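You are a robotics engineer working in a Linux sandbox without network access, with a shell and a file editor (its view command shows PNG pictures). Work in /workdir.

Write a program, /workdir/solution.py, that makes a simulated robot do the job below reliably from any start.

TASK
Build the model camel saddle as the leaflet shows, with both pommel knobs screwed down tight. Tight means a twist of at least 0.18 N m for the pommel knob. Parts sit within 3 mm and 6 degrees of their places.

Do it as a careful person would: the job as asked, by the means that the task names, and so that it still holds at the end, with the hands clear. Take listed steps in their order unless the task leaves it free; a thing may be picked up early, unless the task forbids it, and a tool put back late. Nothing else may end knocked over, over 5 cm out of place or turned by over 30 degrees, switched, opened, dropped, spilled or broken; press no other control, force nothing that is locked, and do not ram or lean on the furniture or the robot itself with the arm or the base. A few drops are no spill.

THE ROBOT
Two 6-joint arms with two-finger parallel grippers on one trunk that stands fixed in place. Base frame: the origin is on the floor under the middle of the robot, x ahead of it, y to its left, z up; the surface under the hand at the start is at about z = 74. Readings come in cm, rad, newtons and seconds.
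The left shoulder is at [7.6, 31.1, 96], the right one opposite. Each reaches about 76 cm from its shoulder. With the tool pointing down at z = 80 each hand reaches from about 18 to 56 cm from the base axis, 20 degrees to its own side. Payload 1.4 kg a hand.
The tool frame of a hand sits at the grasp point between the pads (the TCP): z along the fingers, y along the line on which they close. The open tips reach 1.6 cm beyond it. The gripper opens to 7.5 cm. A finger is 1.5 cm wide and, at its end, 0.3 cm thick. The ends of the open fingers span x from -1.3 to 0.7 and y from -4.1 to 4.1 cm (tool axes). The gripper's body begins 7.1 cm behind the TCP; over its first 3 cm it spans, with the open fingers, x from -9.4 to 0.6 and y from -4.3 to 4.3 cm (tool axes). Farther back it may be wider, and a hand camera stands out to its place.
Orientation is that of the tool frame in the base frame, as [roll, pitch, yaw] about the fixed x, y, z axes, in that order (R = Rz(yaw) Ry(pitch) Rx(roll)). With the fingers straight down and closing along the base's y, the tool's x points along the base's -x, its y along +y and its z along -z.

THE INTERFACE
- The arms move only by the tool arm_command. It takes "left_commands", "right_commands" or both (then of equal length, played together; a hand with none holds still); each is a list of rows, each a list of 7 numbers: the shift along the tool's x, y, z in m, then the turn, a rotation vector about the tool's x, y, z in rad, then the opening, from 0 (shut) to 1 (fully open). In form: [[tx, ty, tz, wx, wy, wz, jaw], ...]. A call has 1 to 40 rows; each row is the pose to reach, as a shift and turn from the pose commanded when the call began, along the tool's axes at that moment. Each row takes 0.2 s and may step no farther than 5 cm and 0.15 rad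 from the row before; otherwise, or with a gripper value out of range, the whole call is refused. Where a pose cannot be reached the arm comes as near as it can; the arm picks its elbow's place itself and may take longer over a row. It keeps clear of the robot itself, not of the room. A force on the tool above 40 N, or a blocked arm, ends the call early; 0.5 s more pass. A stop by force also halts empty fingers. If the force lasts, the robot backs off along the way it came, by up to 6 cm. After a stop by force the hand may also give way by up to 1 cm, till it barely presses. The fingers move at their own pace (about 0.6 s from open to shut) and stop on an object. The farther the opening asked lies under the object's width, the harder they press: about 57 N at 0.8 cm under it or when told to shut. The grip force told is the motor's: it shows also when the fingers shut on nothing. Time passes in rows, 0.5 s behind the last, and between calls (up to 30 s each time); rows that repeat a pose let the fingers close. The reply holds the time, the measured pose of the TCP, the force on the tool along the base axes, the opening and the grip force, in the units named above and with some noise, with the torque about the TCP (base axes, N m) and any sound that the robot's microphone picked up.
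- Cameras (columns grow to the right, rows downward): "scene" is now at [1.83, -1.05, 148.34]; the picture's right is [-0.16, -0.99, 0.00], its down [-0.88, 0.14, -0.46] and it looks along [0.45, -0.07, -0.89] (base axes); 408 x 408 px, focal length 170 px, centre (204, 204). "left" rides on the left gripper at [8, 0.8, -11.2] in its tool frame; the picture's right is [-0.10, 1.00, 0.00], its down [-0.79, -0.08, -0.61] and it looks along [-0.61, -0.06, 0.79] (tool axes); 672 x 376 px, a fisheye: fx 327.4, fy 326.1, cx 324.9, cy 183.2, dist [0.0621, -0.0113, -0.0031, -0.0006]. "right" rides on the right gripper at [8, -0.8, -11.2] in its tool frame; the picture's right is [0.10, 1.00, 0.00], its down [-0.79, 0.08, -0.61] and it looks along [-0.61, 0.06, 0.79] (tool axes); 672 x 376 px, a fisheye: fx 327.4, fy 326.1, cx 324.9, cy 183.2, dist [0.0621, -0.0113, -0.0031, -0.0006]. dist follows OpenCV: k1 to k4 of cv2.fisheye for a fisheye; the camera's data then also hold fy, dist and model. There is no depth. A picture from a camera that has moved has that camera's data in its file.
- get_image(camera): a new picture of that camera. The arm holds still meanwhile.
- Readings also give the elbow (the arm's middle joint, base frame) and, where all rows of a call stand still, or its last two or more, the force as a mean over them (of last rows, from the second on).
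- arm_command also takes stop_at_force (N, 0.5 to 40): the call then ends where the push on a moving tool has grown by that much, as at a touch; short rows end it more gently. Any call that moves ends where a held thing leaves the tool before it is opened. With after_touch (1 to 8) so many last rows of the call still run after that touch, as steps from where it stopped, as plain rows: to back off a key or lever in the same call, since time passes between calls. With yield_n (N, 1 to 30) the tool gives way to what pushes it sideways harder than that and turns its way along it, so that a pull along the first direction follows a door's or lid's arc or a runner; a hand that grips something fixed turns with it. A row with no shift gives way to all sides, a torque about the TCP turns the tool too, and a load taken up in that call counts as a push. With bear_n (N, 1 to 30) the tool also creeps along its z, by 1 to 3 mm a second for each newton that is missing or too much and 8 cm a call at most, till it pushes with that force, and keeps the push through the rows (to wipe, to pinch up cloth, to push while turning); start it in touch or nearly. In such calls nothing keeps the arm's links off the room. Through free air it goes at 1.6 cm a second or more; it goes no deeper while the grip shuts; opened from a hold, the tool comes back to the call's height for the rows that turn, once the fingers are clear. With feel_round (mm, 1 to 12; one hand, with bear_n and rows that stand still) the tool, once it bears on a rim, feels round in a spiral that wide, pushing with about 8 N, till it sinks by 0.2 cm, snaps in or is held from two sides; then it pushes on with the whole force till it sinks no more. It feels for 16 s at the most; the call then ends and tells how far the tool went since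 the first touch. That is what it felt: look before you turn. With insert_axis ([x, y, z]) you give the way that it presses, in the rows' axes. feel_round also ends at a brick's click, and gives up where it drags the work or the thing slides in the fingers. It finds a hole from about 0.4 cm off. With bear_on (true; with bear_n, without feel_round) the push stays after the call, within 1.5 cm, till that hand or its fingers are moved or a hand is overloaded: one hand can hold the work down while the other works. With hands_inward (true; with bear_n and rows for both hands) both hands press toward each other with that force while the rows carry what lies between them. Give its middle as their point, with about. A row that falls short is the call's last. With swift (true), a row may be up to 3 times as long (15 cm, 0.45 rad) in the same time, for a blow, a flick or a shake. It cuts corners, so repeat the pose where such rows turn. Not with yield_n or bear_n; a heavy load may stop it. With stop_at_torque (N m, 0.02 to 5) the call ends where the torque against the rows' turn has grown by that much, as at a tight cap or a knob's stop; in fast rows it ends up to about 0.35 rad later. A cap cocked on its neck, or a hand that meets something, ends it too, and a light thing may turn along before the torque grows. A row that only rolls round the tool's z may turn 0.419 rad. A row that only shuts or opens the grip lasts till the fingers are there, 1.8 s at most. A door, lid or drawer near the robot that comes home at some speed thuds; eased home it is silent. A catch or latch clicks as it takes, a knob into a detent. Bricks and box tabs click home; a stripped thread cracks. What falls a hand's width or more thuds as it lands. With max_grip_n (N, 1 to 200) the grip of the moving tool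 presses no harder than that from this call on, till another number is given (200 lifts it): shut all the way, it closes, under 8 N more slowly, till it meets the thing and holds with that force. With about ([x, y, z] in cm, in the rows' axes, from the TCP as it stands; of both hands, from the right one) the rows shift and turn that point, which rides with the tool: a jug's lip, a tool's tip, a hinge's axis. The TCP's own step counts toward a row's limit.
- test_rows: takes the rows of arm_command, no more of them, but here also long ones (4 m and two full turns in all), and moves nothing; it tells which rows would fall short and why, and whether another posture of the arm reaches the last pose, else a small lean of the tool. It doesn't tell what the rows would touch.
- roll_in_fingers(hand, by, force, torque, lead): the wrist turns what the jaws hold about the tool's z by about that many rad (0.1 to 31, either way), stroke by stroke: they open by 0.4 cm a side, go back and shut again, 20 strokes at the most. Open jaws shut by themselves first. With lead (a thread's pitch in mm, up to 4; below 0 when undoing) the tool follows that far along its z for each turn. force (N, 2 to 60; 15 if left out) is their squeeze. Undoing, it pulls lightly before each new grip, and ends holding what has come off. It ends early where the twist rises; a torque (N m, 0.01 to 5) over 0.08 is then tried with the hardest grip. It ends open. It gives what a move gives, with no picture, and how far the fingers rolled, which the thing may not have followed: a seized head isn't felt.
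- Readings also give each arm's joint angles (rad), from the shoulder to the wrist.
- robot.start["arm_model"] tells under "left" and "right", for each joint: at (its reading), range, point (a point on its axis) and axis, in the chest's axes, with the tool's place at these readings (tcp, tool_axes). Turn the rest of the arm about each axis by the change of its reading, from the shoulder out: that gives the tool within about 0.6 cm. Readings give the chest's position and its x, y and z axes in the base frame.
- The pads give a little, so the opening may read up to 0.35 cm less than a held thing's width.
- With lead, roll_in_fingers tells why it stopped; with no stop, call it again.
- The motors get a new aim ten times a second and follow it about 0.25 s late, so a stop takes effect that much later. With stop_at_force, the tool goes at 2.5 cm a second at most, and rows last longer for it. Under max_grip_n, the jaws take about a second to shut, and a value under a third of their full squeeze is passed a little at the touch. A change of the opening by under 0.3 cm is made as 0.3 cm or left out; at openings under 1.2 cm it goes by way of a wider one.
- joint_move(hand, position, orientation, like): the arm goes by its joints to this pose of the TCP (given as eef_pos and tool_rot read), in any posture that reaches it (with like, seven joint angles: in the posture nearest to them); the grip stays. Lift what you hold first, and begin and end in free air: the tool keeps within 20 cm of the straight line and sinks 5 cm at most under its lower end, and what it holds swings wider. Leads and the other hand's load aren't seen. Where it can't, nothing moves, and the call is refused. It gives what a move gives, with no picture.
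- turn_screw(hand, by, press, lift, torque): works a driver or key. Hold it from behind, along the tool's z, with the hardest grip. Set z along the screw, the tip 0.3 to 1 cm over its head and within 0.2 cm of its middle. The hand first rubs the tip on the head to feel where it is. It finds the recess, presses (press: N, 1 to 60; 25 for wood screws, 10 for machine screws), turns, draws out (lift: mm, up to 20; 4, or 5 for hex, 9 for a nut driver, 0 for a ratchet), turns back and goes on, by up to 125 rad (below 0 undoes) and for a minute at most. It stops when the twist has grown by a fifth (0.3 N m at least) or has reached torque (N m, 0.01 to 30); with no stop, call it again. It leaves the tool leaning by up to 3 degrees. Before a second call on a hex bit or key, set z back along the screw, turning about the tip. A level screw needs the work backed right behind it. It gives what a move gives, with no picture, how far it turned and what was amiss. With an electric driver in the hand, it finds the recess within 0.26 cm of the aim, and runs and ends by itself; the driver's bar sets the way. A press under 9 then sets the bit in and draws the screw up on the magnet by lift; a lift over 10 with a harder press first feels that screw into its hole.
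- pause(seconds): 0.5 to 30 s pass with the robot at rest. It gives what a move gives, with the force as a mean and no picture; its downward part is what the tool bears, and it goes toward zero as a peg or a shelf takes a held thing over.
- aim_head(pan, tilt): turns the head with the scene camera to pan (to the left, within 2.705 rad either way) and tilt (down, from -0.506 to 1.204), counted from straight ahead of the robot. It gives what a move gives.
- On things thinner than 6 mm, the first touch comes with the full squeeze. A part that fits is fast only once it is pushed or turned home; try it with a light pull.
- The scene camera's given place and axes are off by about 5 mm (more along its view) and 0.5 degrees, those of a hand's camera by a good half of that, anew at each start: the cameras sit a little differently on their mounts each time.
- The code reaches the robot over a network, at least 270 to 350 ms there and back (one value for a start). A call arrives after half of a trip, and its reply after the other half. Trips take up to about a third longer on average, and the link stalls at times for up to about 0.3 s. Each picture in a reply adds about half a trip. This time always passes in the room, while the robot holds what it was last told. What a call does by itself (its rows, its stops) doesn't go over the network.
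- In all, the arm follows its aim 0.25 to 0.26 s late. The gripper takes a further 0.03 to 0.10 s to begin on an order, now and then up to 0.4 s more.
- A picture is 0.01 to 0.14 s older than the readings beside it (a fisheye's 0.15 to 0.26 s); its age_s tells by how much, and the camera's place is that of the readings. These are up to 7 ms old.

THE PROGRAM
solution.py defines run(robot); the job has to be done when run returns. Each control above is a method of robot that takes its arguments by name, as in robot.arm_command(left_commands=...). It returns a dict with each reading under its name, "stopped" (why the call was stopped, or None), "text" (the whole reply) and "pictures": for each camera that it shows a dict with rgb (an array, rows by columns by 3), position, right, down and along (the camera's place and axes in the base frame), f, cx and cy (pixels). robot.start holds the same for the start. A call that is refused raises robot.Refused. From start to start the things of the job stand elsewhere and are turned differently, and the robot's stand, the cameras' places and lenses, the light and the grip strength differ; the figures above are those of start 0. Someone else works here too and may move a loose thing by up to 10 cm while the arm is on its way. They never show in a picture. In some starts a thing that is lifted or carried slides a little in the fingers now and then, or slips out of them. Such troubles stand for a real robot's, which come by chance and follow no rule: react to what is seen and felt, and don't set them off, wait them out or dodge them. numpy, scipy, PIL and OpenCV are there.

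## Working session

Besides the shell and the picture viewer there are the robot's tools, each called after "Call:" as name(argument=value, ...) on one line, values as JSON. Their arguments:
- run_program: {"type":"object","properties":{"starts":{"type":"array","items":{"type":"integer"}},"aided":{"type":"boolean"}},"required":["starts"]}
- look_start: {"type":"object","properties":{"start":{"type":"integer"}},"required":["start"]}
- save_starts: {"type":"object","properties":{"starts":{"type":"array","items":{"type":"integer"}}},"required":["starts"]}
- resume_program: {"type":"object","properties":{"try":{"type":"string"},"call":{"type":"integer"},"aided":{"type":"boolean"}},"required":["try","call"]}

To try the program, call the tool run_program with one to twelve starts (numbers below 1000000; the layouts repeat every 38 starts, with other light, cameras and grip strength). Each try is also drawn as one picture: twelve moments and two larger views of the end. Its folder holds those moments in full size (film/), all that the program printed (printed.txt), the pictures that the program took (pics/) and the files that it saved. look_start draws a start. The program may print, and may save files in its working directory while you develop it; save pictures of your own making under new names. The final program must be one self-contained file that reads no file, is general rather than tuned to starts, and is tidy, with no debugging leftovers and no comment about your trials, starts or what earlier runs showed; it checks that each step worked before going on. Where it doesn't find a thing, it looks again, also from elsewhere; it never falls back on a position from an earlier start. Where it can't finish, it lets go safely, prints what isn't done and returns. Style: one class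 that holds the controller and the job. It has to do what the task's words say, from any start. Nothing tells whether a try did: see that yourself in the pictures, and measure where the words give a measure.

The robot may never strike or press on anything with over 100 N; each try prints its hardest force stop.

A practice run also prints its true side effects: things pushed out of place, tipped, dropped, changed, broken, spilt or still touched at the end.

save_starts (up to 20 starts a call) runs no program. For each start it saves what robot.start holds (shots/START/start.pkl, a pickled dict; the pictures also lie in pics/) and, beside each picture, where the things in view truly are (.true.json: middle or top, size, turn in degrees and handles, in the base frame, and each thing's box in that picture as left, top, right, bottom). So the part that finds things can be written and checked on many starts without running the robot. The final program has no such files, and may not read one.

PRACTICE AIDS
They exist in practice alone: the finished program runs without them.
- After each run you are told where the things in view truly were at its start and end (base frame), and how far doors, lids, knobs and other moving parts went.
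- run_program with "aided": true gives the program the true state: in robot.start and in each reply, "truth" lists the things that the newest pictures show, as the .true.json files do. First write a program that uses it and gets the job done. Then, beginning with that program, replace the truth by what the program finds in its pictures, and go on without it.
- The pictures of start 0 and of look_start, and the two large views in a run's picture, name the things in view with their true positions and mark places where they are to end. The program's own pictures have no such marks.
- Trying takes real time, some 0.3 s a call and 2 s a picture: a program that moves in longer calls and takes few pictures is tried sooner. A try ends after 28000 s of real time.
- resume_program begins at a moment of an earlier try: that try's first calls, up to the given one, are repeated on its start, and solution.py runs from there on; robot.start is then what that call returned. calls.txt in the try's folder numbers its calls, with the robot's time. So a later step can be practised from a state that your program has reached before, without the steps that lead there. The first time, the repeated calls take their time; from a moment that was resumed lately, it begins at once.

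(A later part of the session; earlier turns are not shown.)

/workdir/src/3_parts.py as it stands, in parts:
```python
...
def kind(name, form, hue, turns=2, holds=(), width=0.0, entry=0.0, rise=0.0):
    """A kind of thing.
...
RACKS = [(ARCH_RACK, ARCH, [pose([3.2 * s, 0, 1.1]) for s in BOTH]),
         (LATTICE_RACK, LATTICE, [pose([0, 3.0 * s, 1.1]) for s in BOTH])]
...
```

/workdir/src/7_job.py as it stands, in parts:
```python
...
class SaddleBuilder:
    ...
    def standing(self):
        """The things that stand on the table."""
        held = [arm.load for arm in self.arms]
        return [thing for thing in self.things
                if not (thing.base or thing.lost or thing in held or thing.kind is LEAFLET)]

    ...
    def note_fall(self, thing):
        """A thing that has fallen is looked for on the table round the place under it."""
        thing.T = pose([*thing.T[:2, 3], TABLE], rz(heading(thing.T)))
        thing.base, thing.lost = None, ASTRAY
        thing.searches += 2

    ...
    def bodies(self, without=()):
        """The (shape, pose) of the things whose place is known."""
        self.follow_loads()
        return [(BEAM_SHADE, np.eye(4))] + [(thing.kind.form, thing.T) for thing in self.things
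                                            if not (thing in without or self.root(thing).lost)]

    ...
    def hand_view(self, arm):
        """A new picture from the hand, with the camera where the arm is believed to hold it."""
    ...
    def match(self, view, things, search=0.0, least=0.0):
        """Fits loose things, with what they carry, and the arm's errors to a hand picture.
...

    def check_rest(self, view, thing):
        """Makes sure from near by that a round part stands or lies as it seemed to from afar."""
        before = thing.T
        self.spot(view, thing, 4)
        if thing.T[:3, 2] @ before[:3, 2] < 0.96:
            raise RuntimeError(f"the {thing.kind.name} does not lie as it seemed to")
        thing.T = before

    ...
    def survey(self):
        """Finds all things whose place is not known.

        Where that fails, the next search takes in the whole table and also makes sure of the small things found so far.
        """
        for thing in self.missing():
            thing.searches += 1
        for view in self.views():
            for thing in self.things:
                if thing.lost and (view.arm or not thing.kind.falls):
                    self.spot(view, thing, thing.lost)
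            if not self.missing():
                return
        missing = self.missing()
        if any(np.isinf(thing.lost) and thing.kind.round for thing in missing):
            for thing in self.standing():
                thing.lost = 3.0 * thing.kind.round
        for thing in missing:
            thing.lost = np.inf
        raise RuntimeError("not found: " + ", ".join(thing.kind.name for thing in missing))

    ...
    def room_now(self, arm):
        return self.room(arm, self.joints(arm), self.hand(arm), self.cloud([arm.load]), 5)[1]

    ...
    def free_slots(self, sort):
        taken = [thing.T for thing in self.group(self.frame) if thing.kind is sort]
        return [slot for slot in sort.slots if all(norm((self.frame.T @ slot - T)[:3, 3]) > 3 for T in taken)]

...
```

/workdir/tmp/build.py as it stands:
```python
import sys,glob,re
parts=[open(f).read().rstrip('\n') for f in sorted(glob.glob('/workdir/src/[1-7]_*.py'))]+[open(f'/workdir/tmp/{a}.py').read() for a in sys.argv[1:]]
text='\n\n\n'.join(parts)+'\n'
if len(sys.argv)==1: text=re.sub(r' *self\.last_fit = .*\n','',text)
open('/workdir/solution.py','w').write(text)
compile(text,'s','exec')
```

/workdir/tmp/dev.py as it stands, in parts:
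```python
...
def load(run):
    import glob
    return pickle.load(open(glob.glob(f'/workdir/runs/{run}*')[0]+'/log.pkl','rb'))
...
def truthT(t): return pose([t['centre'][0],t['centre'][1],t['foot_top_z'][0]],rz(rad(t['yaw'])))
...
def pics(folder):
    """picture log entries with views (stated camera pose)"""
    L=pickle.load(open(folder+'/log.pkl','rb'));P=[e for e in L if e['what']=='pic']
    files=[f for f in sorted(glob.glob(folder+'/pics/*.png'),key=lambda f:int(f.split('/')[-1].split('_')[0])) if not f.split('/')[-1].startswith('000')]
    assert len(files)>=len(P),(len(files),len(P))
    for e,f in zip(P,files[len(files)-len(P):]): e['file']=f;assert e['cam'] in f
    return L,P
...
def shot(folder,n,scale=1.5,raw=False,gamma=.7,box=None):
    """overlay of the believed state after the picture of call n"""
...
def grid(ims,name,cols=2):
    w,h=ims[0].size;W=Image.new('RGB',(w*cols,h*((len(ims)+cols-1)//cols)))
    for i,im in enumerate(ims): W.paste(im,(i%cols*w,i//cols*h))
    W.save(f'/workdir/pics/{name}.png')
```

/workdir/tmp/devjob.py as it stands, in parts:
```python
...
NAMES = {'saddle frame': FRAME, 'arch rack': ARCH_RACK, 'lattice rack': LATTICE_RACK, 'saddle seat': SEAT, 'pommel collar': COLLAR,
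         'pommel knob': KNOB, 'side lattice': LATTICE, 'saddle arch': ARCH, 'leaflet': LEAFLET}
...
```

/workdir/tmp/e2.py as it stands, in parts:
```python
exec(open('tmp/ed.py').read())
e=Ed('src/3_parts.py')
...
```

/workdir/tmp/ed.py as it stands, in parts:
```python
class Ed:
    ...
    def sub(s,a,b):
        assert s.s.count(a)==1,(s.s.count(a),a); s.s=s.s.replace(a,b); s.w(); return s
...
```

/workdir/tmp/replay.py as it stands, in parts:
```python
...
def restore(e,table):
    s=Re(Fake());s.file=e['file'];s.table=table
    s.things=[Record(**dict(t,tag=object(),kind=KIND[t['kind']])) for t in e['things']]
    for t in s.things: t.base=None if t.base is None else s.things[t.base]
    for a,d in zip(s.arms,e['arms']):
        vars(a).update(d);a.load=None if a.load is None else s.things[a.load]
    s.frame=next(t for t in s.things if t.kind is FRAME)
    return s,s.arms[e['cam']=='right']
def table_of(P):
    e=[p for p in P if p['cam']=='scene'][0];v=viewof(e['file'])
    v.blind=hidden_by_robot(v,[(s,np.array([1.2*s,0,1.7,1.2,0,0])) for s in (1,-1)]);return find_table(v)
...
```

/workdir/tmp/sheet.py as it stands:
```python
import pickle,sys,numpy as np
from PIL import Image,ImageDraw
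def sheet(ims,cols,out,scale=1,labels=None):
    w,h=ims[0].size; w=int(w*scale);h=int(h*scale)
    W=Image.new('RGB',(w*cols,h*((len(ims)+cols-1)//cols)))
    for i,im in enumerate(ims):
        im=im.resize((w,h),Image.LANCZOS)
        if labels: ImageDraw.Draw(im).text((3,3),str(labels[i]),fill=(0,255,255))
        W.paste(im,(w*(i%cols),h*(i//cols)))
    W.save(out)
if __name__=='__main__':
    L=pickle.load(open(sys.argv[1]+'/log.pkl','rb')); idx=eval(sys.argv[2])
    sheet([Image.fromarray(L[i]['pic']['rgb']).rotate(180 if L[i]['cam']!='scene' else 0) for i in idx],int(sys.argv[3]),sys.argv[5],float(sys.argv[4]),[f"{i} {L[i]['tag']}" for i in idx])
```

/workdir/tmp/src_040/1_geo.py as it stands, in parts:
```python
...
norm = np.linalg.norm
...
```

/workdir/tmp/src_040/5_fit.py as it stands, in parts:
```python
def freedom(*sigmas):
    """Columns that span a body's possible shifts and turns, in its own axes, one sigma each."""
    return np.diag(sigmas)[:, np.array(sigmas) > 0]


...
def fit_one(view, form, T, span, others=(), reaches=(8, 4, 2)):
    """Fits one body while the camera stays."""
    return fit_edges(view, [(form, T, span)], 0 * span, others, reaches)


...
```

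```bash
cd /workdir && sed -n 770,942p src/7_job.py; cat tmp/replay.py | head -60; cat tmp/devjob.py
```

```text
                self.glide(arm, raised(low, -0.5), 0.4, touch=True)
            return stuck

        if sort is KNOB:
            local = local @ pose(R=rz(self.widest_sweep(arm, goal())[0]))
        heights = sort.entry + np.array([1.8, 1.1, 0.65, 0.3])
        for aside in TRIES:
            self.measure_hold(self.approach(arm, base, lambda: raised(goal(), sort.rise)))
            if self.come_down(arm, base, goal, heights, 0.13, inv(arm.hold)[2, 3]) and enters() or sticks():
                break
        else:
            arm.setbacks += 2
            raise RuntimeError(f"the {sort.name} does not go in")
        if sort is KNOB:
            arm.load, thing.base, thing.T = None, self.frame, raised(base.T @ local, THREAD)
            return self.screw(arm, thing, inv(arm.hold))
        thing.local = local
        self.let_go(arm, base.T @ local, root, PICK_RISE + 1)
        self.check_seat(self.look(arm, base), thing)

    def check_seat(self, view, thing):
        """A part that stands proud of its seat counts as loose again."""
        span = freedom(0.03, 0.03, 0.5, 0, 0, 0)
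        fit = fit_one(view, thing.kind.form, thing.T, span, self.bodies([thing]), (12, 6, 3, 2))
        self.last_fit = fit
        if fit.share > 0.4 and (fit.poses[0] - thing.T)[2, 3] > 0.45:
            thing.T, thing.base = fit.poses[0], None
            raise RuntimeError(f"the {thing.kind.name} is not seated")

    def post_under(self, T):
        arches = [part for part in self.group(self.frame) if part.kind is ARCH]
        return min(arches, key=lambda arch: norm((arch.T - T)[:2, 3]))

    def reach_with_load(self, arm, target, rise):
        """The load's pose for the best way to bring it, as it is held, to the target; None if there is no way."""
        sort = arm.load.kind
        cloud = self.cloud([arm.load])
        tools = target @ sort.turns @ inv(arm.taken)
        give = self.best_turn(arm, sort, tools, self.reach_cost(arm, tools, rise, 0.02), rise, cloud, least=0.0)[1]
        return None if give is None else target @ sort.turns[give]

    def deliver(self, arm):
        """Fits the load in its slot, or else in the other. Where that is not wanted or not possible, puts it away."""
        sort = arm.load.kind
        slots = [] if arm.errand is not None else sorted(self.free_slots(sort), key=lambda slot: slot is not arm.slot)
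        if sort is KNOB:
            slots = [slot for slot in slots if self.sweeps(arm, self.frame.T @ slot @ UPRIGHT)[1].max() > 0.7]
        options = (self.reach_with_load(arm, self.frame.T @ slot, sort.rise) for slot in slots)
        target = next((target for target in options if target is not None), None)
        if target is None or arm.setbacks > 2:
            self.troubles += arm.errand is None
            return self.put_away(arm)
        base = self.post_under(target) if sort.round else self.frame
        local = inv(base.T) @ target
        if sort.round:
            local = pose(local[2, 3] * UP, rz(heading(local)))
        self.insert(arm, base, local)

    def free_spots(self, thing, near, room=4.0):
        """Poses on the table with room round the thing, those nearest to a point first."""
        cloud, hull = self.cloud(self.group(thing)), thing.kind.form.hull
        if self.site is not None and thing is not self.frame:
            cloud = np.vstack([cloud, apply(self.site, FRAME.form.cloud)])
        spots = [pose(spot, rz(angle)) for spot in table_grid(4, (24, 54), (-44, 45))
                 for angle in ((0,) if thing.kind.round else rad([0, 45, 90, 135]))]
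        for spot in sorted(spots, key=lambda T: norm(T[:3, 3] - near)):
            on_table = depth_in(self.table, apply(spot, hull.corners)).min() > 2
            if on_table and depth_in(hull, apply(inv(spot), cloud)).max() < -room:
                yield spot

    def put_away(self, arm):
        """Puts the load back in its rack, or stands it on the table: where its errand says, or else nearby."""
        thing = arm.load
        if thing.home and arm.errand is None:
            rack, local = thing.home, thing.local
            target = self.reach_with_load(arm, rack.T @ local, PICK_RISE)
            return self.insert(arm, rack, local if target is None else inv(rack.T) @ target)
        wanted = [] if arm.errand is None or arm.setbacks > 1 else [arm.errand]
        near = (thing.T if arm.errand is None else arm.errand)[:3, 3]
        for spot in chain(wanted, self.free_spots(thing, near), self.free_spots(thing, near, 1.5)):
            target = self.reach_with_load(arm, spot, 2.5)
            if target is not None:
                return self.set_down(arm, target)
        raise RuntimeError(f"there is no room to put the {thing.kind.name} down")

    def lay_down(self, arm):
        """The last resort for a load: lowers it onto whatever is under it and lets go."""
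        for _ in range(8):
            self.glide(arm, raised(self.tool(arm), min(0.3 - self.room_now(arm), 0)), 0.7, touch=True)
        self.let_go(arm, self.tool(arm) @ arm.hold)

    # ------------------------------------------------------------ screwing

    def sweeps(self, arm, T):
        """For turns of the tool from T about the upright through it: how far it could then go on clockwise."""
        turns = -np.arange(64) * np.pi / 32
        place = [*T[:2, 3], TABLE + KNOB_SEAT + UPRIGHT[2, 3]]
        tools = pose(place) @ poses_of(0, turns[:, None] * UP) @ pose(R=T[:3, :3])
        cloud = self.cloud([arm.load, *self.group(self.frame)])
        joints = self.joints(arm, tools)
        free = np.isfinite(self.reach_cost(arm, tools, KNOB.rise, MIN_SLACK / 2))
        free &= slack(joints) > MIN_SLACK / (1 + self.strain)
        free[free] = [self.room(arm, angles, KNOB.hand, cloud, 2)[1] > 1 for angles in joints[free]]
        return turns, np.array([np.argmin(np.roll(free, -i)) - 1 for i in range(64)]) * np.pi / 32

    def widest_sweep(self, arm, T):
        turns, lengths = self.sweeps(arm, T)
        if lengths.max() < 0.6:
            raise RuntimeError("the hand has no room to turn the knob")
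        return turns[lengths.argmax()], lengths.max()

    def thread_holds(self, arm, post):
        """Tells by a light, short pull whether the knob has taken the thread: post and collar then come along."""
        before = self.tool(arm)
        for height in (0.8, 1.1):
            if (self.tool(arm) - before)[2, 3] < 0.55:
                self.glide(arm, raised(before, height), 0.2, touch=True)
        view, rise = self.hand_view(arm), (self.tool(arm) - before)[2, 3]
        parts = [part for part in self.group(self.frame) if norm((part.T - post.T)[:2, 3]) < 2]
        span = freedom(0.05, 0.05, 0.1, 0, 0, 0)

        def fitted(height):
            movers = [(part.kind.form, raised(part.T, height), adjoint(inv(part.T) @ post.T) @ span) for part in parts]
            return fit_edges(view, movers, 0 * span, self.bodies(parts), (4, 3, 2))

        stayed, lifted = fitted(0), fitted(rise)
        self.last_fit = (stayed, lifted, rise)
        holds = lifted.share > stayed.share + 0.03
        if holds:
            self.glide(arm, raised(before, -0.3), 0.2, touch=True)
        return holds

    def turning_cost(self, arm, T):
        """For one or many poses of a knob on its stud: how short the strokes there would be."""
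        free = np.isfinite(self.reach_cost(arm, T[..., None, :, :] @ KNOB.gives[0], PICK_RISE)).sum(-1)
        return np.where(free >= 5 - self.strain, 0.25 * (10 - free) + np.maximum(6 - free, 0), np.inf)

    def stroke(self, arm, start, axis, idle, careful):
        """Turns the gripped knob clockwise about the point `axis` till it is tight or the wrist can go no farther.

        The hand presses down, so that the frame does not turn along. `idle` collects the torques of the free thread.
        Returns the angle turned and the twist reached.
        """
        length = self.sweeps(arm, start)[1][0]
        angle = torque = force = press = 0.0
        while angle < length and torque < TIGHT:
            if careful or torque > 0.08:
                step, press = 0.1, np.clip(press + 0.4 * (force < HOLD_DOWN), 1.8, 3.4)
            else:
                step, press = 0.4, 0.8
            angles = np.minimum(angle + step * np.array([0, 0.2, 0.4, 0.6, 0.8, 1, 1, 1]), length)
            path = pose(axis - press * UP) @ poses_of(0, -angles[:, None] * UP) @ pose(-axis) @ start
            reply = self.send(arm, self.joints(arm, path), touch=True)
            force, readings = reply[arm.name + "_contact_force"][2], [reply[arm.name + "_torque"][2]]
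            usual = np.median(idle[:60])
            if readings[0] - usual > 0.05:
                readings += [self.robot.pause(seconds=0.5)[arm.name + "_torque"][2] for _ in range(3)]
            angle, torque = angles[-1], np.mean(readings) - usual
            careful &= angle < 0.5
            idle.append(readings[0])
        return angle, torque

    def screw(self, arm, knob, take):
        """Screws down the knob, gripped with the tool at `take`, till a fresh grip finds it tight at once."""
        idle, total, torque = [0.0, 0.03, 0.06], 0.0, 0.0
        while total < 2 * THREAD / LEAD * 2 * np.pi:
            was_tight = torque >= TIGHT
            angle, torque = self.stroke(arm, knob.T @ take, knob.T[:3, 3], idle, torque > 0.08)
            total += max(angle, 0.5)
            knob.T[2, 3] = max(knob.T[2, 3] - angle * LEAD / (2 * np.pi), self.frame.T[2, 3] + KNOB_SEAT)
            knob.tight = was_tight and torque >= TIGHT and angle < 0.45
            self.glide(arm, raised(self.tool(arm), -0.1), touch=True)
            self.set_jaw(arm, KNOB.opening)
exec(open('/workdir/tmp/dev.py').read())
import copy
START=pickle.load(open('/workdir/shots/0/start.pkl','rb'))
class Fake:
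    class Refused(Exception): pass
    start=START
class Re(SaddleBuilder):
    def picture(s,c): return viewof(s.file)
def restore(e,table):
    s=Re(Fake());s.file=e['file'];s.table=table
    s.things=[Record(**dict(t,tag=object(),kind=KIND[t['kind']])) for t in e['things']]
    for t in s.things: t.base=None if t.base is None else s.things[t.base]
    for a,d in zip(s.arms,e['arms']):
        vars(a).update(d);a.load=None if a.load is None else s.things[a.load]
    s.frame=next(t for t in s.things if t.kind is FRAME)
    return s,s.arms[e['cam']=='right']
def table_of(P):
    e=[p for p in P if p['cam']=='scene'][0];v=viewof(e['file'])
    v.blind=hidden_by_robot(v,[(s,np.array([1.2*s,0,1.7,1.2,0,0])) for s in (1,-1)]);return find_table(v)
def cases(folders,every=1):
    for d in folders:
        L,P=pics(d);tab=table_of(P);M={e['n'] for e in L if e['what']=='match'}
        for e in [e for e in P if e['n'] in M and e['cam']!='scene'][::every]: yield d,e,tab,L
def target(s,arm):
    tool=s.tool(arm)[:3,3]
    return min(s.standing(),key=lambda t:min(norm(apply(p.T,p.kind.form.cloud)-tool,axis=1).min() for p in s.group(t)))
def main(folders,out,every):
    R=[];rng=np.random.default_rng(0)
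    for d,e,tab,L in cases(folders,every):
        for neg in (0,1):
            s,arm=restore(e,tab)
            if not s.standing(): continue
            t=target(s,arm);T0=t.T;v=s.hand_view(arm);C=v.T;t0=time.time()
            near=norm((t.T-s.tool(arm))[:2,3])<12
            if neg:
                if not near or t.kind is FRAME and len(s.group(t))>1: continue
                s.shift(t,pose(rz(rng.uniform(0,7))@[rng.uniform(4,9),0,0])@t.T@pose(R=rz(rng.normal(0,.2))))
            s.match(v,s.standing(),*ARGS)
            if t.seen is False: t.doubt=1.;s.match(v,[t],*ARGS)
            R.append(dict(d=d,n=e['n'],neg=neg,near=near,kind=t.kind.name+str(len(s.group(t))),seen=t.seen,share=t.found.share,worst=t.found.worst,amount=t.found.amount,
                          moved=norm((t.T-T0)[:3,3]),cam=six(inv(C)@v.T),time=time.time()-t0,others=[(o.kind.name,o.found.share,o.found.worst,o.seen) for o in s.standing() if o is not t and o.seen is not None]))
    pickle.dump(R,open(out,'wb'))
ARGS=(2.5,) if 'search' in SaddleBuilder.match.__code__.co_varnames[:5] else ()
if __name__=='__main__':
    F=sorted(glob.glob('runs/'+sys.argv[1]));main(F,sys.argv[2],int(sys.argv[3]))
import pickle, time, traceback
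np.set_printoptions(precision=2, suppress=True, linewidth=200)
NAMES = {'saddle frame': FRAME, 'arch rack': ARCH_RACK, 'lattice rack': LATTICE_RACK, 'saddle seat': SEAT, 'pommel collar': COLLAR,
         'pommel knob': KNOB, 'side lattice': LATTICE, 'saddle arch': ARCH, 'leaflet': LEAFLET}
def truthT(t): return pose([t['centre'][0], t['centre'][1], t['foot_top_z'][0]], rz(rad(t['yaw'])))
def six(T): return untwist(T) * [1, 1, 1, 57.3, 57.3, 57.3]
NOTES = open('notes.txt' if 'KIND_DEV' not in globals() else '/dev/null', 'w')
class Tap:
    def __init__(s, robot): s.r = robot; s.n = 0; s.start = robot.start; s.Refused = robot.Refused; s.last = robot.start; s.truth = robot.start.get('truth', [])
    def __getattr__(s, name):
        def f(**kw):
            r = getattr(s.r, name)(**kw); s.n += 1; s.last = r
            if r.get('truth'): s.truth = r['truth']
            return r
        return f
class Dev(SaddleBuilder):
    def __init__(s, robot):
        s.log = []; s.depth = 0; R = Tap(robot)
        if 'left' not in R.start.get('pictures', {}) or 'right' not in R.start['pictures']:
            R.start = dict(R.pause(seconds=1)); R.start['pictures'] = {}; R.start['truth'] = []
            for c in ('left', 'right', 'scene'):
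                r = R.get_image(camera=c); R.start['pictures'].update(r['pictures']); R.start['truth'] += r.get('truth') or []
        super().__init__(R)
    def p(s, *a): print(f'[{s.robot.n}]', *a, file=NOTES, flush=True)
    def snap(s):
        return dict(arms=[dict(vars(a), load=None if a.load is None else s.things.index(a.load)) for a in s.arms],
                    things=[dict(vars(t), tag=None, found=None, kind=t.kind.name, base=None if t.base is None else s.things.index(t.base)) for t in s.things])
    def send(s, arm, path, *a, **o):
        r = super().send(arm, path, *a, **o); poses = [tool_of(arm.side, path[-1])]
        odd = {k: v for k, v in r.items() if v and not k.startswith(('left_', 'right_', 'chest', 'head', 'time', 'text', 'truth', 'pictures')) and 'allow' not in k}
        s.log.append(dict(n=s.robot.n, what='send', arm=arm.name, goal=poses[-1], read=arm.read, aim=arm.aim, touch=bool(a and a[0] or o.get('touch')), last=path[-1] - path[max(len(path) - 6, 0)], force=r[arm.name + '_contact_force']))
        if VERBOSE > 2 or odd and not o.get("stop_at_torque"): s.p('  send', arm.name, len(poses), 'miss', six(pose(-poses[-1][:3, 3]) @ arm.read @ pose(R=poses[-1][:3, :3].T)), 'F', r[arm.name + '_contact_force'], 'w', arm.width, odd or '')
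        return r
    def picture(s, camera):
        v = super().picture(camera)
        s.log.append(dict(n=s.robot.n, what='pic', cam=camera, truth=s.robot.last.get('truth'), **s.snap())); return v
    def match(s, view, things, *a):
        top = not s.depth; s.depth += 1; C = view.T; T0 = [t.T for t in things]; t0 = time.process_time()
        try: super().match(view, things, *a)
        finally: s.depth -= 1
        if top:
            s.log.append(dict(n=s.robot.n, what='match', cam=view.T, **s.snap()))
            if VERBOSE > 1 or any(t.seen is False for t in things):
                s.p('  match', view.arm.name[0], 'cam', six(inv(C) @ view.T).round(1), ' '.join(f"{t.kind.name.replace(' ', '')[-7:]}{'' if t.seen else '!!'}:{t.found.share:.2f}/{t.found.worst:.2f}n{t.found.amount:.0f}d{norm((t.T - T)[:3, 3]):.1f}" for t, T in zip(things, T0) if t.seen is not None), f'{time.process_time() - t0:.1f}s')
    def held_error(s, a):
        """true place of the load less the believed one, in the load's axes, gauge taken from the nearest big thing"""
        s.bodies(); tr = s.robot.last.get('truth') or []; L = a.load
        c = [t for t in tr if NAMES.get(t['name']) is L.kind]
        ref = [(norm((o.T - L.T)[:2, 3]), o.T @ inv(min(truthT(t) @ o.kind.turns, key=lambda A: gap(A, o.T)[1]))) for o in s.standing() if not o.kind.round
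               for t in tr if NAMES.get(t['name']) is o.kind and norm((truthT(t) - o.T)[:3, 3]) < 2]
        if not c: return ''
        G = min(ref, key=lambda r: r[0])[1] if ref else np.eye(4)
        t = min(c, key=lambda t: norm((truthT(t) - L.T)[:3, 3])); C = L.kind.form.hull.middle
        return f"true-believed {apply(inv(L.T) @ G, t['centre']) - C} yaw {wrap(t['yaw'] - np.degrees(heading(inv(G) @ L.T)), 180) * (not L.kind.round):.1f} tilt {t['tilt']}/{np.degrees(np.arccos(min(L.T[2, 2], 1))):.1f}"
    def measure_hold(s, view):
        a = view.arm; H = a.hold; K = a.taken
        try: super().measure_hold(view)
        finally:
            f = s.last_fit
            if VERBOSE > 1 or norm((a.hold - H)[:3, 3]) > .25 or K is not a.taken: s.p('  hold' + '*' * (K is not a.taken), a.load.kind.name, f'{f.share:.2f} {f.worst:.2f} n{f.amount:.0f} c{f.cost:.0f}', six(inv(K) @ a.hold), s.held_error(a))
            s.log.append(dict(n=s.robot.n, what='hold', cam=view.T, **s.snap()))
    def come_down(s, arm, thing, goal, heights, *a):
        n = s.robot.n; ok = super().come_down(arm, thing, goal, heights, *a); G = raised(goal(), heights[-1]); T = s.tool(arm)
        s.log.append(dict(n=s.robot.n, what='down', more=(s.robot.n - n) // 2 - len(heights), err=s.held_error(arm) if arm.load else ''))
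        if VERBOSE > 1 or (s.robot.n - n) // 2 - len(heights) > 4: s.p(' down' if ok else ' BLOCKED', (s.robot.n - n) // 2 - len(heights), 'more; miss', T[:3, 3] - G[:3, 3], six(T @ inv(G))[3:], s.held_error(arm) if arm.load else '')
        return ok
    def pick(s, plan, slot=None, errand=None):
        arm, thing, take = plan.arm, plan.thing, plan.take
        s.p('PICK', arm.name[0], thing.kind.name, thing.T[:2, 3].round(), 'at', take[:2, 3].round(1), 'pitch', round(np.degrees(np.arccos(-take[2, 2]))), 'yaw', round(np.degrees(heading(take @ pose(R=DOWN)))), f'cost {plan.cost:.1f}')
        super().pick(plan, slot, errand)
        if VERBOSE > 1: s.p(' picked w', arm.width, 'error', six(s.error_at(arm, arm.read)))
    def spot(s, view, thing, radius):
        was = thing.lost; T = thing.T; super().spot(view, thing, radius)
        if thing.T is not T:
            c = [norm((truthT(t) - thing.T)[:3, 3]) for t in s.robot.truth if NAMES.get(t['name']) is thing.kind]
            if VERBOSE > 1 or was < 99 or c and min(c) > 2: s.p('found', thing.kind.name, thing.T[:2, 3].round(1), view.arm and view.arm.name, 'moved', round(min(norm((T - thing.T)[:3, 3]), 99), 1), 'err', c and round(min(c), 1))
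    def calibrate(s, arm):
        M = arm.mount
        try: super().calibrate(arm)
        finally: s.p('calib', arm.name[0], six(inv(M) @ arm.mount)[:3], 'err', six(s.error_at(arm, arm.read)).round(1))
    def thread_holds(s, arm, post):
        r = super().thread_holds(arm, post); a, b, rise = s.last_fit
        s.p(f'  pull {r} stayed {a.share:.2f} lifted {b.share:.2f} n{a.amount:.0f} rise {rise:.2f}', [round(t['foot_top_z'][0] - TABLE, 1) for t in s.robot.truth if t['name'] in ('saddle arch', 'pommel knob')]); return r
    def survey(s):
        super().survey(); s.p('surveyed')
    def check_seat(s, view, thing):
        T = thing.T
        try: super().check_seat(view, thing)
        finally:
            f = s.last_fit; s.log.append(dict(n=s.robot.n, what='seat', kind=thing.kind.name, share=f.share, dz=(f.poses[0] - T)[2, 3]))
            if VERBOSE > 1 or f.share < .45 or abs((f.poses[0] - T)[2, 3]) > .2: s.p(f'  seat {f.share:.2f} dz {(f.poses[0] - T)[2, 3]:.2f}')
    def attempt(s, action, *a):
        def g(*a):
            try: action(*a)
            except Exception as x:
                s.p('TROUBLE', " < ".join(f"{f.name}:{f.lineno}" for f in traceback.extract_tb(x.__traceback__)[::-1][:9] if f.name not in ('g', 'work')).replace('SaddleBuilder', '')); raise
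        if action == s.retreat: return super().attempt(action, *a)
        return super().attempt(g, *a)
    def stroke(s, arm, start, axis, idle, careful):
        r = super().stroke(arm, start, axis, idle, careful)
        if r[1] > .08: s.p('  stroke', np.array(r), 'F', s.log[-1].get('force'), 'idle', np.array([np.median(idle), np.std(idle[:60]), len(idle)]), 'lag', np.degrees(joints_of(arm.side, arm.aim) - s.joints(arm))[5].round(1))
        return r
    def set_down(s, arm, target):
        s.p('SET DOWN', target[:3, 3], round(np.degrees(heading(target)))); super().set_down(arm, target)
    def insert(s, arm, base, local):
        n = len([e for e in s.log if e['what'] == 'down']); k = arm.load.kind
        super().insert(arm, base, local); D = [e for e in s.log if e['what'] == 'down'][n:]
        if k is not KNOB and len(D) > 1: s.p('INSERT tries', len(D), D[0]['err'])
    def show(s):
        tr = s.robot.truth; fr = [t for t in tr if t['name'] == 'saddle frame']
        if fr:
            B = inv(truthT(fr[0])); o = ''
            for t in tr:
                q = apply(B, [*t['centre'][:2], t['foot_top_z'][0]])
                if abs(q[0]) < 12 and abs(q[1]) < 8 and t is not fr[0]: o += f" {t['name'].split()[1]}{q} y{wrap(t['yaw'] - fr[0]['yaw'], 180):.0f} t{t['tilt']}"
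            s.p(' truth frame', fr[0]['centre'][:2], fr[0]['yaw'], o)
    def build(s):
        try: super().build()
        except Exception as x: s.p("FAILED", repr(x), " < ".join(f"{f.name}:{f.lineno}" for f in traceback.extract_tb(x.__traceback__)[::-1][:7]))
        finally: s.show(); pickle.dump(s.log, open('log.pkl', 'wb'))
def run(robot): Dev(robot).build()
VERBOSE = 1
```

```bash
cd /workdir && cat > tmp/back.py <<'EOF'
exec(open('tmp/replay.py').read().split("if __name__")[0])
R=[]
for d in sorted(glob.glob('runs/'+sys.argv[1])):
    L,P=pics(d);tab=table_of(P);M={e['n'] for e in L if e['what']=='match'}
    E=[e for e in P if e['n'] in M and e['cam']!='scene' and e['n']<330]
    for e in E[::3]:
        s,arm=restore(e,tab)
        if arm.load: continue
        if s.room_now(arm)<3: continue
        v=s.hand_view(arm);s.match(v,s.standing(),2.5)
        for sort,content,places in RACKS:
            rack=next(t for t in s.things if t.kind is sort)
            if rack.lost: continue
            for loc in places:
                T=rack.T@loc
                own=[t for t in s.things if t.kind is content and norm((t.T-T)[:3,3])<1.5]
                tr=[t for t in e['truth'] or [] if NAMES.get(t['name']) is content and norm((truthT(t)-T)[:3,3])<1.6 and t['tilt']<5]
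                fit=fit_one(v,content.form,T,freedom(.1,.1,.1,.01,.01,.01),s.bodies(own))
                if fit.amount>20: R.append((d[-3:],e['n'],content.name,bool(own),bool(tr),fit.amount,fit.share,fit.worst))
pickle.dump(R,open(sys.argv[2],'wb'))
EOF
grep -n "NAMES\|def truthT" tmp/dev.py | head; (timeout 550 python3 tmp/back.py '040_start6[34]*' tmp/back_a.pkl & timeout 550 python3 tmp/back.py '041_start*' tmp/back_b.pkl; wait); ls -la tmp/back_*.pkl
```

```text
25:def truthT(t): return pose([t['centre'][0],t['centre'][1],t['foot_top_z'][0]],rz(rad(t['yaw'])))
55:KIND={k.name:k for k in NAMES.values()}
69:            if t['name'] in NAMES and not any(o['name']==t['name'] and norm(np.subtract(o['centre'],t['centre']))<1 for o in out): out.append(t)
-rw-r--r-- 1 agent agent  8050 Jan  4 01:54 tmp/back_a.pkl
-rw-r--r-- 1 agent agent 16128 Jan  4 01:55 tmp/back_b.pkl
```

```bash
cd /workdir && python3 -c "
import pickle,numpy as np
np.set_printoptions(precision=2,suppress=True,linewidth=200)
R=pickle.load(open('tmp/back_a.pkl','rb'))+pickle.load(open('tmp/back_b.pkl','rb'))
for k in ('side lattice','arch'):
  for own,tr in ((1,1),(0,0),(1,0),(0,1)):
    A=np.array([r[5:] for r in R if r[2]==k and r[3]==own and r[4]==tr and r[5]>40])
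    if len(A): print(k,own,tr,len(A),'share',np.percentile(A[:,1],[0,5,25,50,95,100]),'worst',np.percentile(A[:,2],[0,5,25,50,95,100]))
print([ (r[0],r[1],r[2][:4],np.round(r[5:],2)) for r in R if not r[4] and not r[3] and r[6]>.4])
print([ (r[0],r[1],r[2][:4],np.round(r[5:],2)) for r in R if r[4] and not r[3]])
"; grep -n "home" tmp/src_040/7_job.py
```

```text
side lattice 1 1 101 share [0.19 0.6  0.68 0.72 0.82 0.86] worst [0.1  0.48 0.61 0.65 0.77 0.85]
side lattice 0 0 50 share [0.1  0.11 0.14 0.18 0.29 0.33] worst [0.03 0.04 0.08 0.1  0.17 0.27]
side lattice 0 1 2 share [0.77 0.77 0.78 0.8  0.83 0.84] worst [0.61 0.61 0.62 0.63 0.65 0.65]
arch 1 1 107 share [0.21 0.58 0.71 0.78 0.87 0.92] worst [0.14 0.54 0.68 0.76 0.85 0.86]
arch 0 0 23 share [0.03 0.05 0.08 0.11 0.28 0.41] worst [0.02 0.02 0.06 0.07 0.15 0.37]
arch 1 0 2 share [0.36 0.36 0.37 0.37 0.38 0.38] worst [0.11 0.11 0.11 0.12 0.13 0.14]
arch 0 1 1 share [0.75 0.75 0.75 0.75 0.75 0.75] worst [0.73 0.73 0.73 0.73 0.73 0.73]
[('646', 203, 'arch', array([69.93,  0.41,  0.37]))]
[('650', 256, 'arch', array([122.27,   0.75,   0.73])), ('656', 138, 'side', array([29.39,  0.91,  0.83])), ('657', 75, 'side', array([46.42,  0.84,  0.65])), ('657', 162, 'side', array([183.47,   0.77,   0.61])), ('662', 159, 'arch', array([39.23,  0.7 ,  0.66]))]
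164:                                  lost=0.0 if base else np.inf, searches=0, misses=0, home=None, tight=False))
709:        thing.home = thing.base or thing.home
722:        arm.load, thing.base, thing.home, thing.doubt = None, base, None, 0.6
841:        if thing.home and arm.errand is None:
842:            rack, local = thing.home, thing.local
1201:            if thing.home:
1202:                thing.base, thing.T = thing.home, thing.home.T @ thing.local
```

```bash
cd /workdir && for f in runs/03[0-9]_*/printed.txt runs/040_*/printed.txt; do if grep -q "left the\|slipped\|leaves" $f; then d=$(dirname $f); echo "$d: $(grep -m1 'left the\|slipped\|leaves' $f | cut -c1-110) | $(grep -m1 TROUBLE $d/notes.txt 2>/dev/null | sed 's/:[0-9]*//g' | cut -c1-110)"; fi; done
```

```text
runs/030_start435: trouble: the arm was stopped: stopped in row 6 (right hand): the held thing left the tool; the commanded pose  | [654] TROUBLE send < send < travel < set_down < set_down < put_away < deliver
runs/031_start461: trouble: the arm was stopped: stopped in row 5 (right hand): the held thing left the tool; the commanded pose  | [89] TROUBLE look < set_down < set_down < put_away < deliver
runs/036_start557: trouble: the arm was stopped: stopped in row 6 (left hand): the held thing left the tool; the commanded pose i | [75] TROUBLE send < send < travel < set_down < set_down < put_away < deliver
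runs/037_start614: trouble: the arm was stopped: stopped in row 8 (left hand): the held thing left the tool; the commanded pose i | 
runs/037_start619: trouble: the arm was stopped: stopped in row 7 (right hand): the held thing left the tool; the commanded pose  | 
runs/038_start608: trouble: the arm was stopped: stopped in row 5 (right hand): the held thing left the tool; the commanded pose  | [48] TROUBLE look < approach < reach_round < pick < pick
runs/038_start613: trouble: the arm was stopped: stopped in row 5 (right hand): the held thing left the tool; the commanded pose  | [386] TROUBLE send < send < travel < approach < insert < insert < deliver
runs/039_start626: trouble: the arm was stopped: stopped in row 8 (right hand): the held thing left the tool; the commanded pose  | [283] TROUBLE look < approach < reach_round < pick < pick < fetch
runs/039_start627: trouble: the arm was stopped: stopped in row 8 (right hand): the held thing left the tool; the commanded pose  | [282] TROUBLE send < send < glide < move < pick < pick < fetch
runs/039_start628: trouble: the arm was stopped: stopped in row 9 (right hand): the held thing left the tool; the commanded pose  | [37] TROUBLE look < approach < reach_round < pick < pick
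runs/040_start636: trouble: the arm was stopped: stopped in row 9 (right hand): the held thing left the tool; the commanded pose  | [293] TROUBLE send < send < glide < move < pick < pick < fetch
runs/040_start642: trouble: the arm was stopped: stopped in row 6 (right hand): the held thing left the tool; the commanded pose  | [172] TROUBLE send < send < travel < approach < insert < insert < deliver
```

```bash
cd /workdir && python3 - <<'EOF'
exec(open('tmp/dev.py').read())
S={}
for d in sorted(glob.glob('runs/03[4-9]_*')+glob.glob('runs/04[01]_*')):
    try: L=pickle.load(open(d+'/log.pkl','rb'))
    except Exception as x: continue
    for e in L:
        if e['what']=='seat': S.setdefault(e['kind'],[]).append((round(e['share'],2),round(e['dz'],2),d[5:],e['n']))
for k,v in S.items(): print(k,len(v),np.percentile([a[0] for a in v],[0,1,5,50]),sorted(v)[:5])
EOF
```

```text
side lattice 107 [0.19 0.46 0.49 0.63] [(np.float64(0.19), np.float64(-0.22), '040_start642', 236), (np.float64(0.46), np.float64(0.01), '036_start566', 130), (np.float64(0.46), np.float64(0.02), '041_start647', 96), (np.float64(0.47), np.float64(-0.28), '036_start535', 154), (np.float64(0.48), np.float64(-0.01), '036_start565', 105)]
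arch 102 [0.23 0.57 0.61 0.69] [(np.float64(0.23), np.float64(0.01), '041_start663', 327), (np.float64(0.57), np.float64(0.01), '038_start618', 190), (np.float64(0.58), np.float64(0.03), '039_start620', 253), (np.float64(0.58), np.float64(0.04), '036_start553', 241), (np.float64(0.6), np.float64(0.03), '039_start620', 213)]
seat 41 [0.73 0.73 0.74 0.77] [(np.float64(0.73), np.float64(0.04), '036_start549', 431), (np.float64(0.74), np.float64(0.02), '040_start634', 295), (np.float64(0.74), np.float64(0.03), '036_start565', 265), (np.float64(0.74), np.float64(0.03), '039_start622', 288), (np.float64(0.74), np.float64(0.03), '039_start623', 290)]
collar 80 [0.55 0.55 0.59 0.7 ] [(np.float64(0.55), np.float64(-0.07), '040_start640', 452), (np.float64(0.55), np.float64(0.23), '039_start628', 363), (np.float64(0.56), np.float64(-0.02), '036_start565', 302), (np.float64(0.58), np.float64(-0.0), '038_start618', 309), (np.float64(0.59), np.float64(-0.24), '040_start632', 364)]
```

```bash
cd /workdir && cp -r src tmp/src_041 && python3 - <<'EOF'
exec(open('tmp/ed.py').read())
e=Ed('src/7_job.py')
e.sub('''    def check_rest(self, view, thing):
        """Makes sure from near by that a round part stands or lies as it seemed to from afar."""
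''','''    def spot_seated(self, view, thing):
        """Looks for a part that may have fallen in its slots in the saddle and in its place in the rack."""
        span, others = freedom(0.1, 0.1, 0.1, 0.01, 0.01, 0.01), self.bodies([thing])
        for base, local in [(thing.home, thing.local)] + [(self.frame, slot) for slot in self.free_slots(thing.kind)]:
            if thing.lost and base and not base.lost:
                fit = fit_one(view, thing.kind.form, base.T @ local, span, others)
                if fit.amount > (15 if thing.kind.round else 30) and fit.share > 0.55 and fit.worst > 0.45:
                    thing.T, thing.base, thing.local, thing.lost = base.T @ local, base, local, 0.0

    def check_rest(self, view, thing):
        """Makes sure from near by that a fallen part stands or lies as it seemed to from afar."""
''')
e.sub('''                if thing.lost and (view.arm or not thing.kind.falls):
''','''                if thing.lost and view.arm and thing.searches > 2:
                    self.spot_seated(view, thing)
                if thing.lost and (view.arm or not thing.kind.falls):
''')
e.sub('''        """A part that stands proud of its seat counts as loose again."""
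''','''        """A part that stands proud of its seat counts as loose again, one that does not show there as fallen."""
''')
e.sub('''            raise RuntimeError(f"the {thing.kind.name} is not seated")
''','''            raise RuntimeError(f"the {thing.kind.name} is not seated")
        if fit.share < 0.3 and fit.amount > 15:
            self.note_fall(thing)
            raise RuntimeError(f"the {thing.kind.name} is not in its place")
''')
EOF
python3 tmp/build.py devjob; bash tmp/brief.sh 041_start663 200 | tail -12; head -30 tmp/dev.py | cut -c1-200
```

```text
[203] TROUBLE send:2285 < travel:1499 < approach:1533 < insert:1662 < insert:2239 < deliver:1711
[206] found arch [45.1 43.7] left moved 6.0 err 0.4
[206]   spot True [45.1 43.7 83.4] tilt 0 true ([45.1, 43.3, 83.3], -97.0, 0) 4s
[209] PICK l arch [45. 44.] at [0. 0.] pitch 0 yaw 0 cost 0.5
[213] found arch [45.1 43.8] left moved 0.0 err 0.5
[213]   spot True [45.1 43.8 83.4] tilt 0 true ([45.1, 43.3, 83.3], -97.0, 0) 3s
[253] TROUBLE find_no_way:2002 < fetch:2047
[257] PICK l arch [42. 34.] at [-0.8  0. ] pitch 105 yaw 180 cost 17.8
[261]   spot False [48.6 38.3 77.7] tilt 90 true ([48.6, 37.9, 77.5], -96.0, 90) 0s
[287] PICK l arch [ 36. -32.] at [0. 0.] pitch 55 yaw 30 cost 6.7
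[290]   spot False [ 36.  -31.4  83.1] tilt 3 true ([35.4, -31.0, 82.3], 88.0, 0) 0s
[327]   seat 0.23 dz 0.01
import pickle,sys,time,json
from PIL import Image
import glob
for f in sorted(glob.glob('/workdir/src/[1-7]_*.py')): exec(compile(open(f).read(),f,'exec'))
sys.path.insert(0,'/workdir/tmp')
from sheet import sheet
np.set_printoptions(precision=2,suppress=True,linewidth=200)
def load(run):
    import glob
    return pickle.load(open(glob.glob(f'/workdir/runs/{run}*')[0]+'/log.pkl','rb'))
def overlay(view,bodies,scale=2,crop=None,others=(),pad=20):
    im=cv2.resize(view.rgb,None,fx=scale,fy=scale,interpolation=cv2.INTER_CUBIC);allp=[]
    for i,(f,T) in enumerate(bodies):
        e=visible_edges(view,f,T,[b for j,b in enumerate(bodies) if j!=i]+list(others),most=5000)
        for p,s in zip(e.pixels,e.sign):
            q=(p+.5)*scale-.5
            cv2.circle(im,(int(q[0]*16),int(q[1]*16)),14,(0,255,0) if s else (0,200,255),-1,cv2.LINE_AA,4)
        allp.append(e.pixels)
    im=Image.fromarray(im)
    if crop:
        a=np.vstack(allp)
        if len(a):
            c=(a.min(0)+a.max(0))/2*scale; im=im.crop((int(c[0]-crop[0]/2),int(c[1]-crop[1]/2),int(c[0]-crop[0]/2)+crop[0],int(c[1]-crop[1]/2)+crop[1]))
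    return im.rotate(180) if view.bend is not None else im
def truthT(t): return pose([t['centre'][0],t['centre'][1],t['foot_top_z'][0]],rz(rad(t['yaw'])))
def toolT(rd,h): return pose(rd[h+'_eef_pos'],Rotation.from_euler('xyz',rd[h+'_tool_rot']).as_matrix())
def zoom(view,u0,v0,w,h,scale):
    # crop of the raw (unrotated) picture with a pixel grid
    im=cv2.resize(view.rgb[v0:v0+h,u0:u0+w],None,fx=scale,fy=scale,interpolation=cv2.INTER_CUBIC)
    im=(255*(im/255.)**.7).astype(np.uint8)
```

```bash
cd /workdir && tail -3 runs/041_start663/notes.txt | cut -c1-400; python3 - <<'EOF'
exec(open('tmp/dev.py').read())
L,P=pics('runs/041_start663')
ns=[e['n'] for e in P if e['n']>=315][:8];print(ns)
grid([shot('runs/041_start663',n,1) for n in ns[-4:]],'a663',2)
EOF
```

```text
[324]   match l cam [ 0.   0.1  0.   0.1  0.  -0. ] frame:0.61/0.60n210d0.0 seat!!:0.42/0.34n53d0.0 0.2s
[327]   seat 0.23 dz 0.01
[329]  truth frame [31.4, 14.5] -92.0  arch[8.71 0.   0.9 ] y0 t0 lattice[ 0.01 -6.    0.9 ] y0 t0 arch[-8.81  0.09  0.9 ] y0 t0 lattice[-0.01  6.    0.9 ] y0 t0
[316, 318, 320, 322, 324, 327]
```

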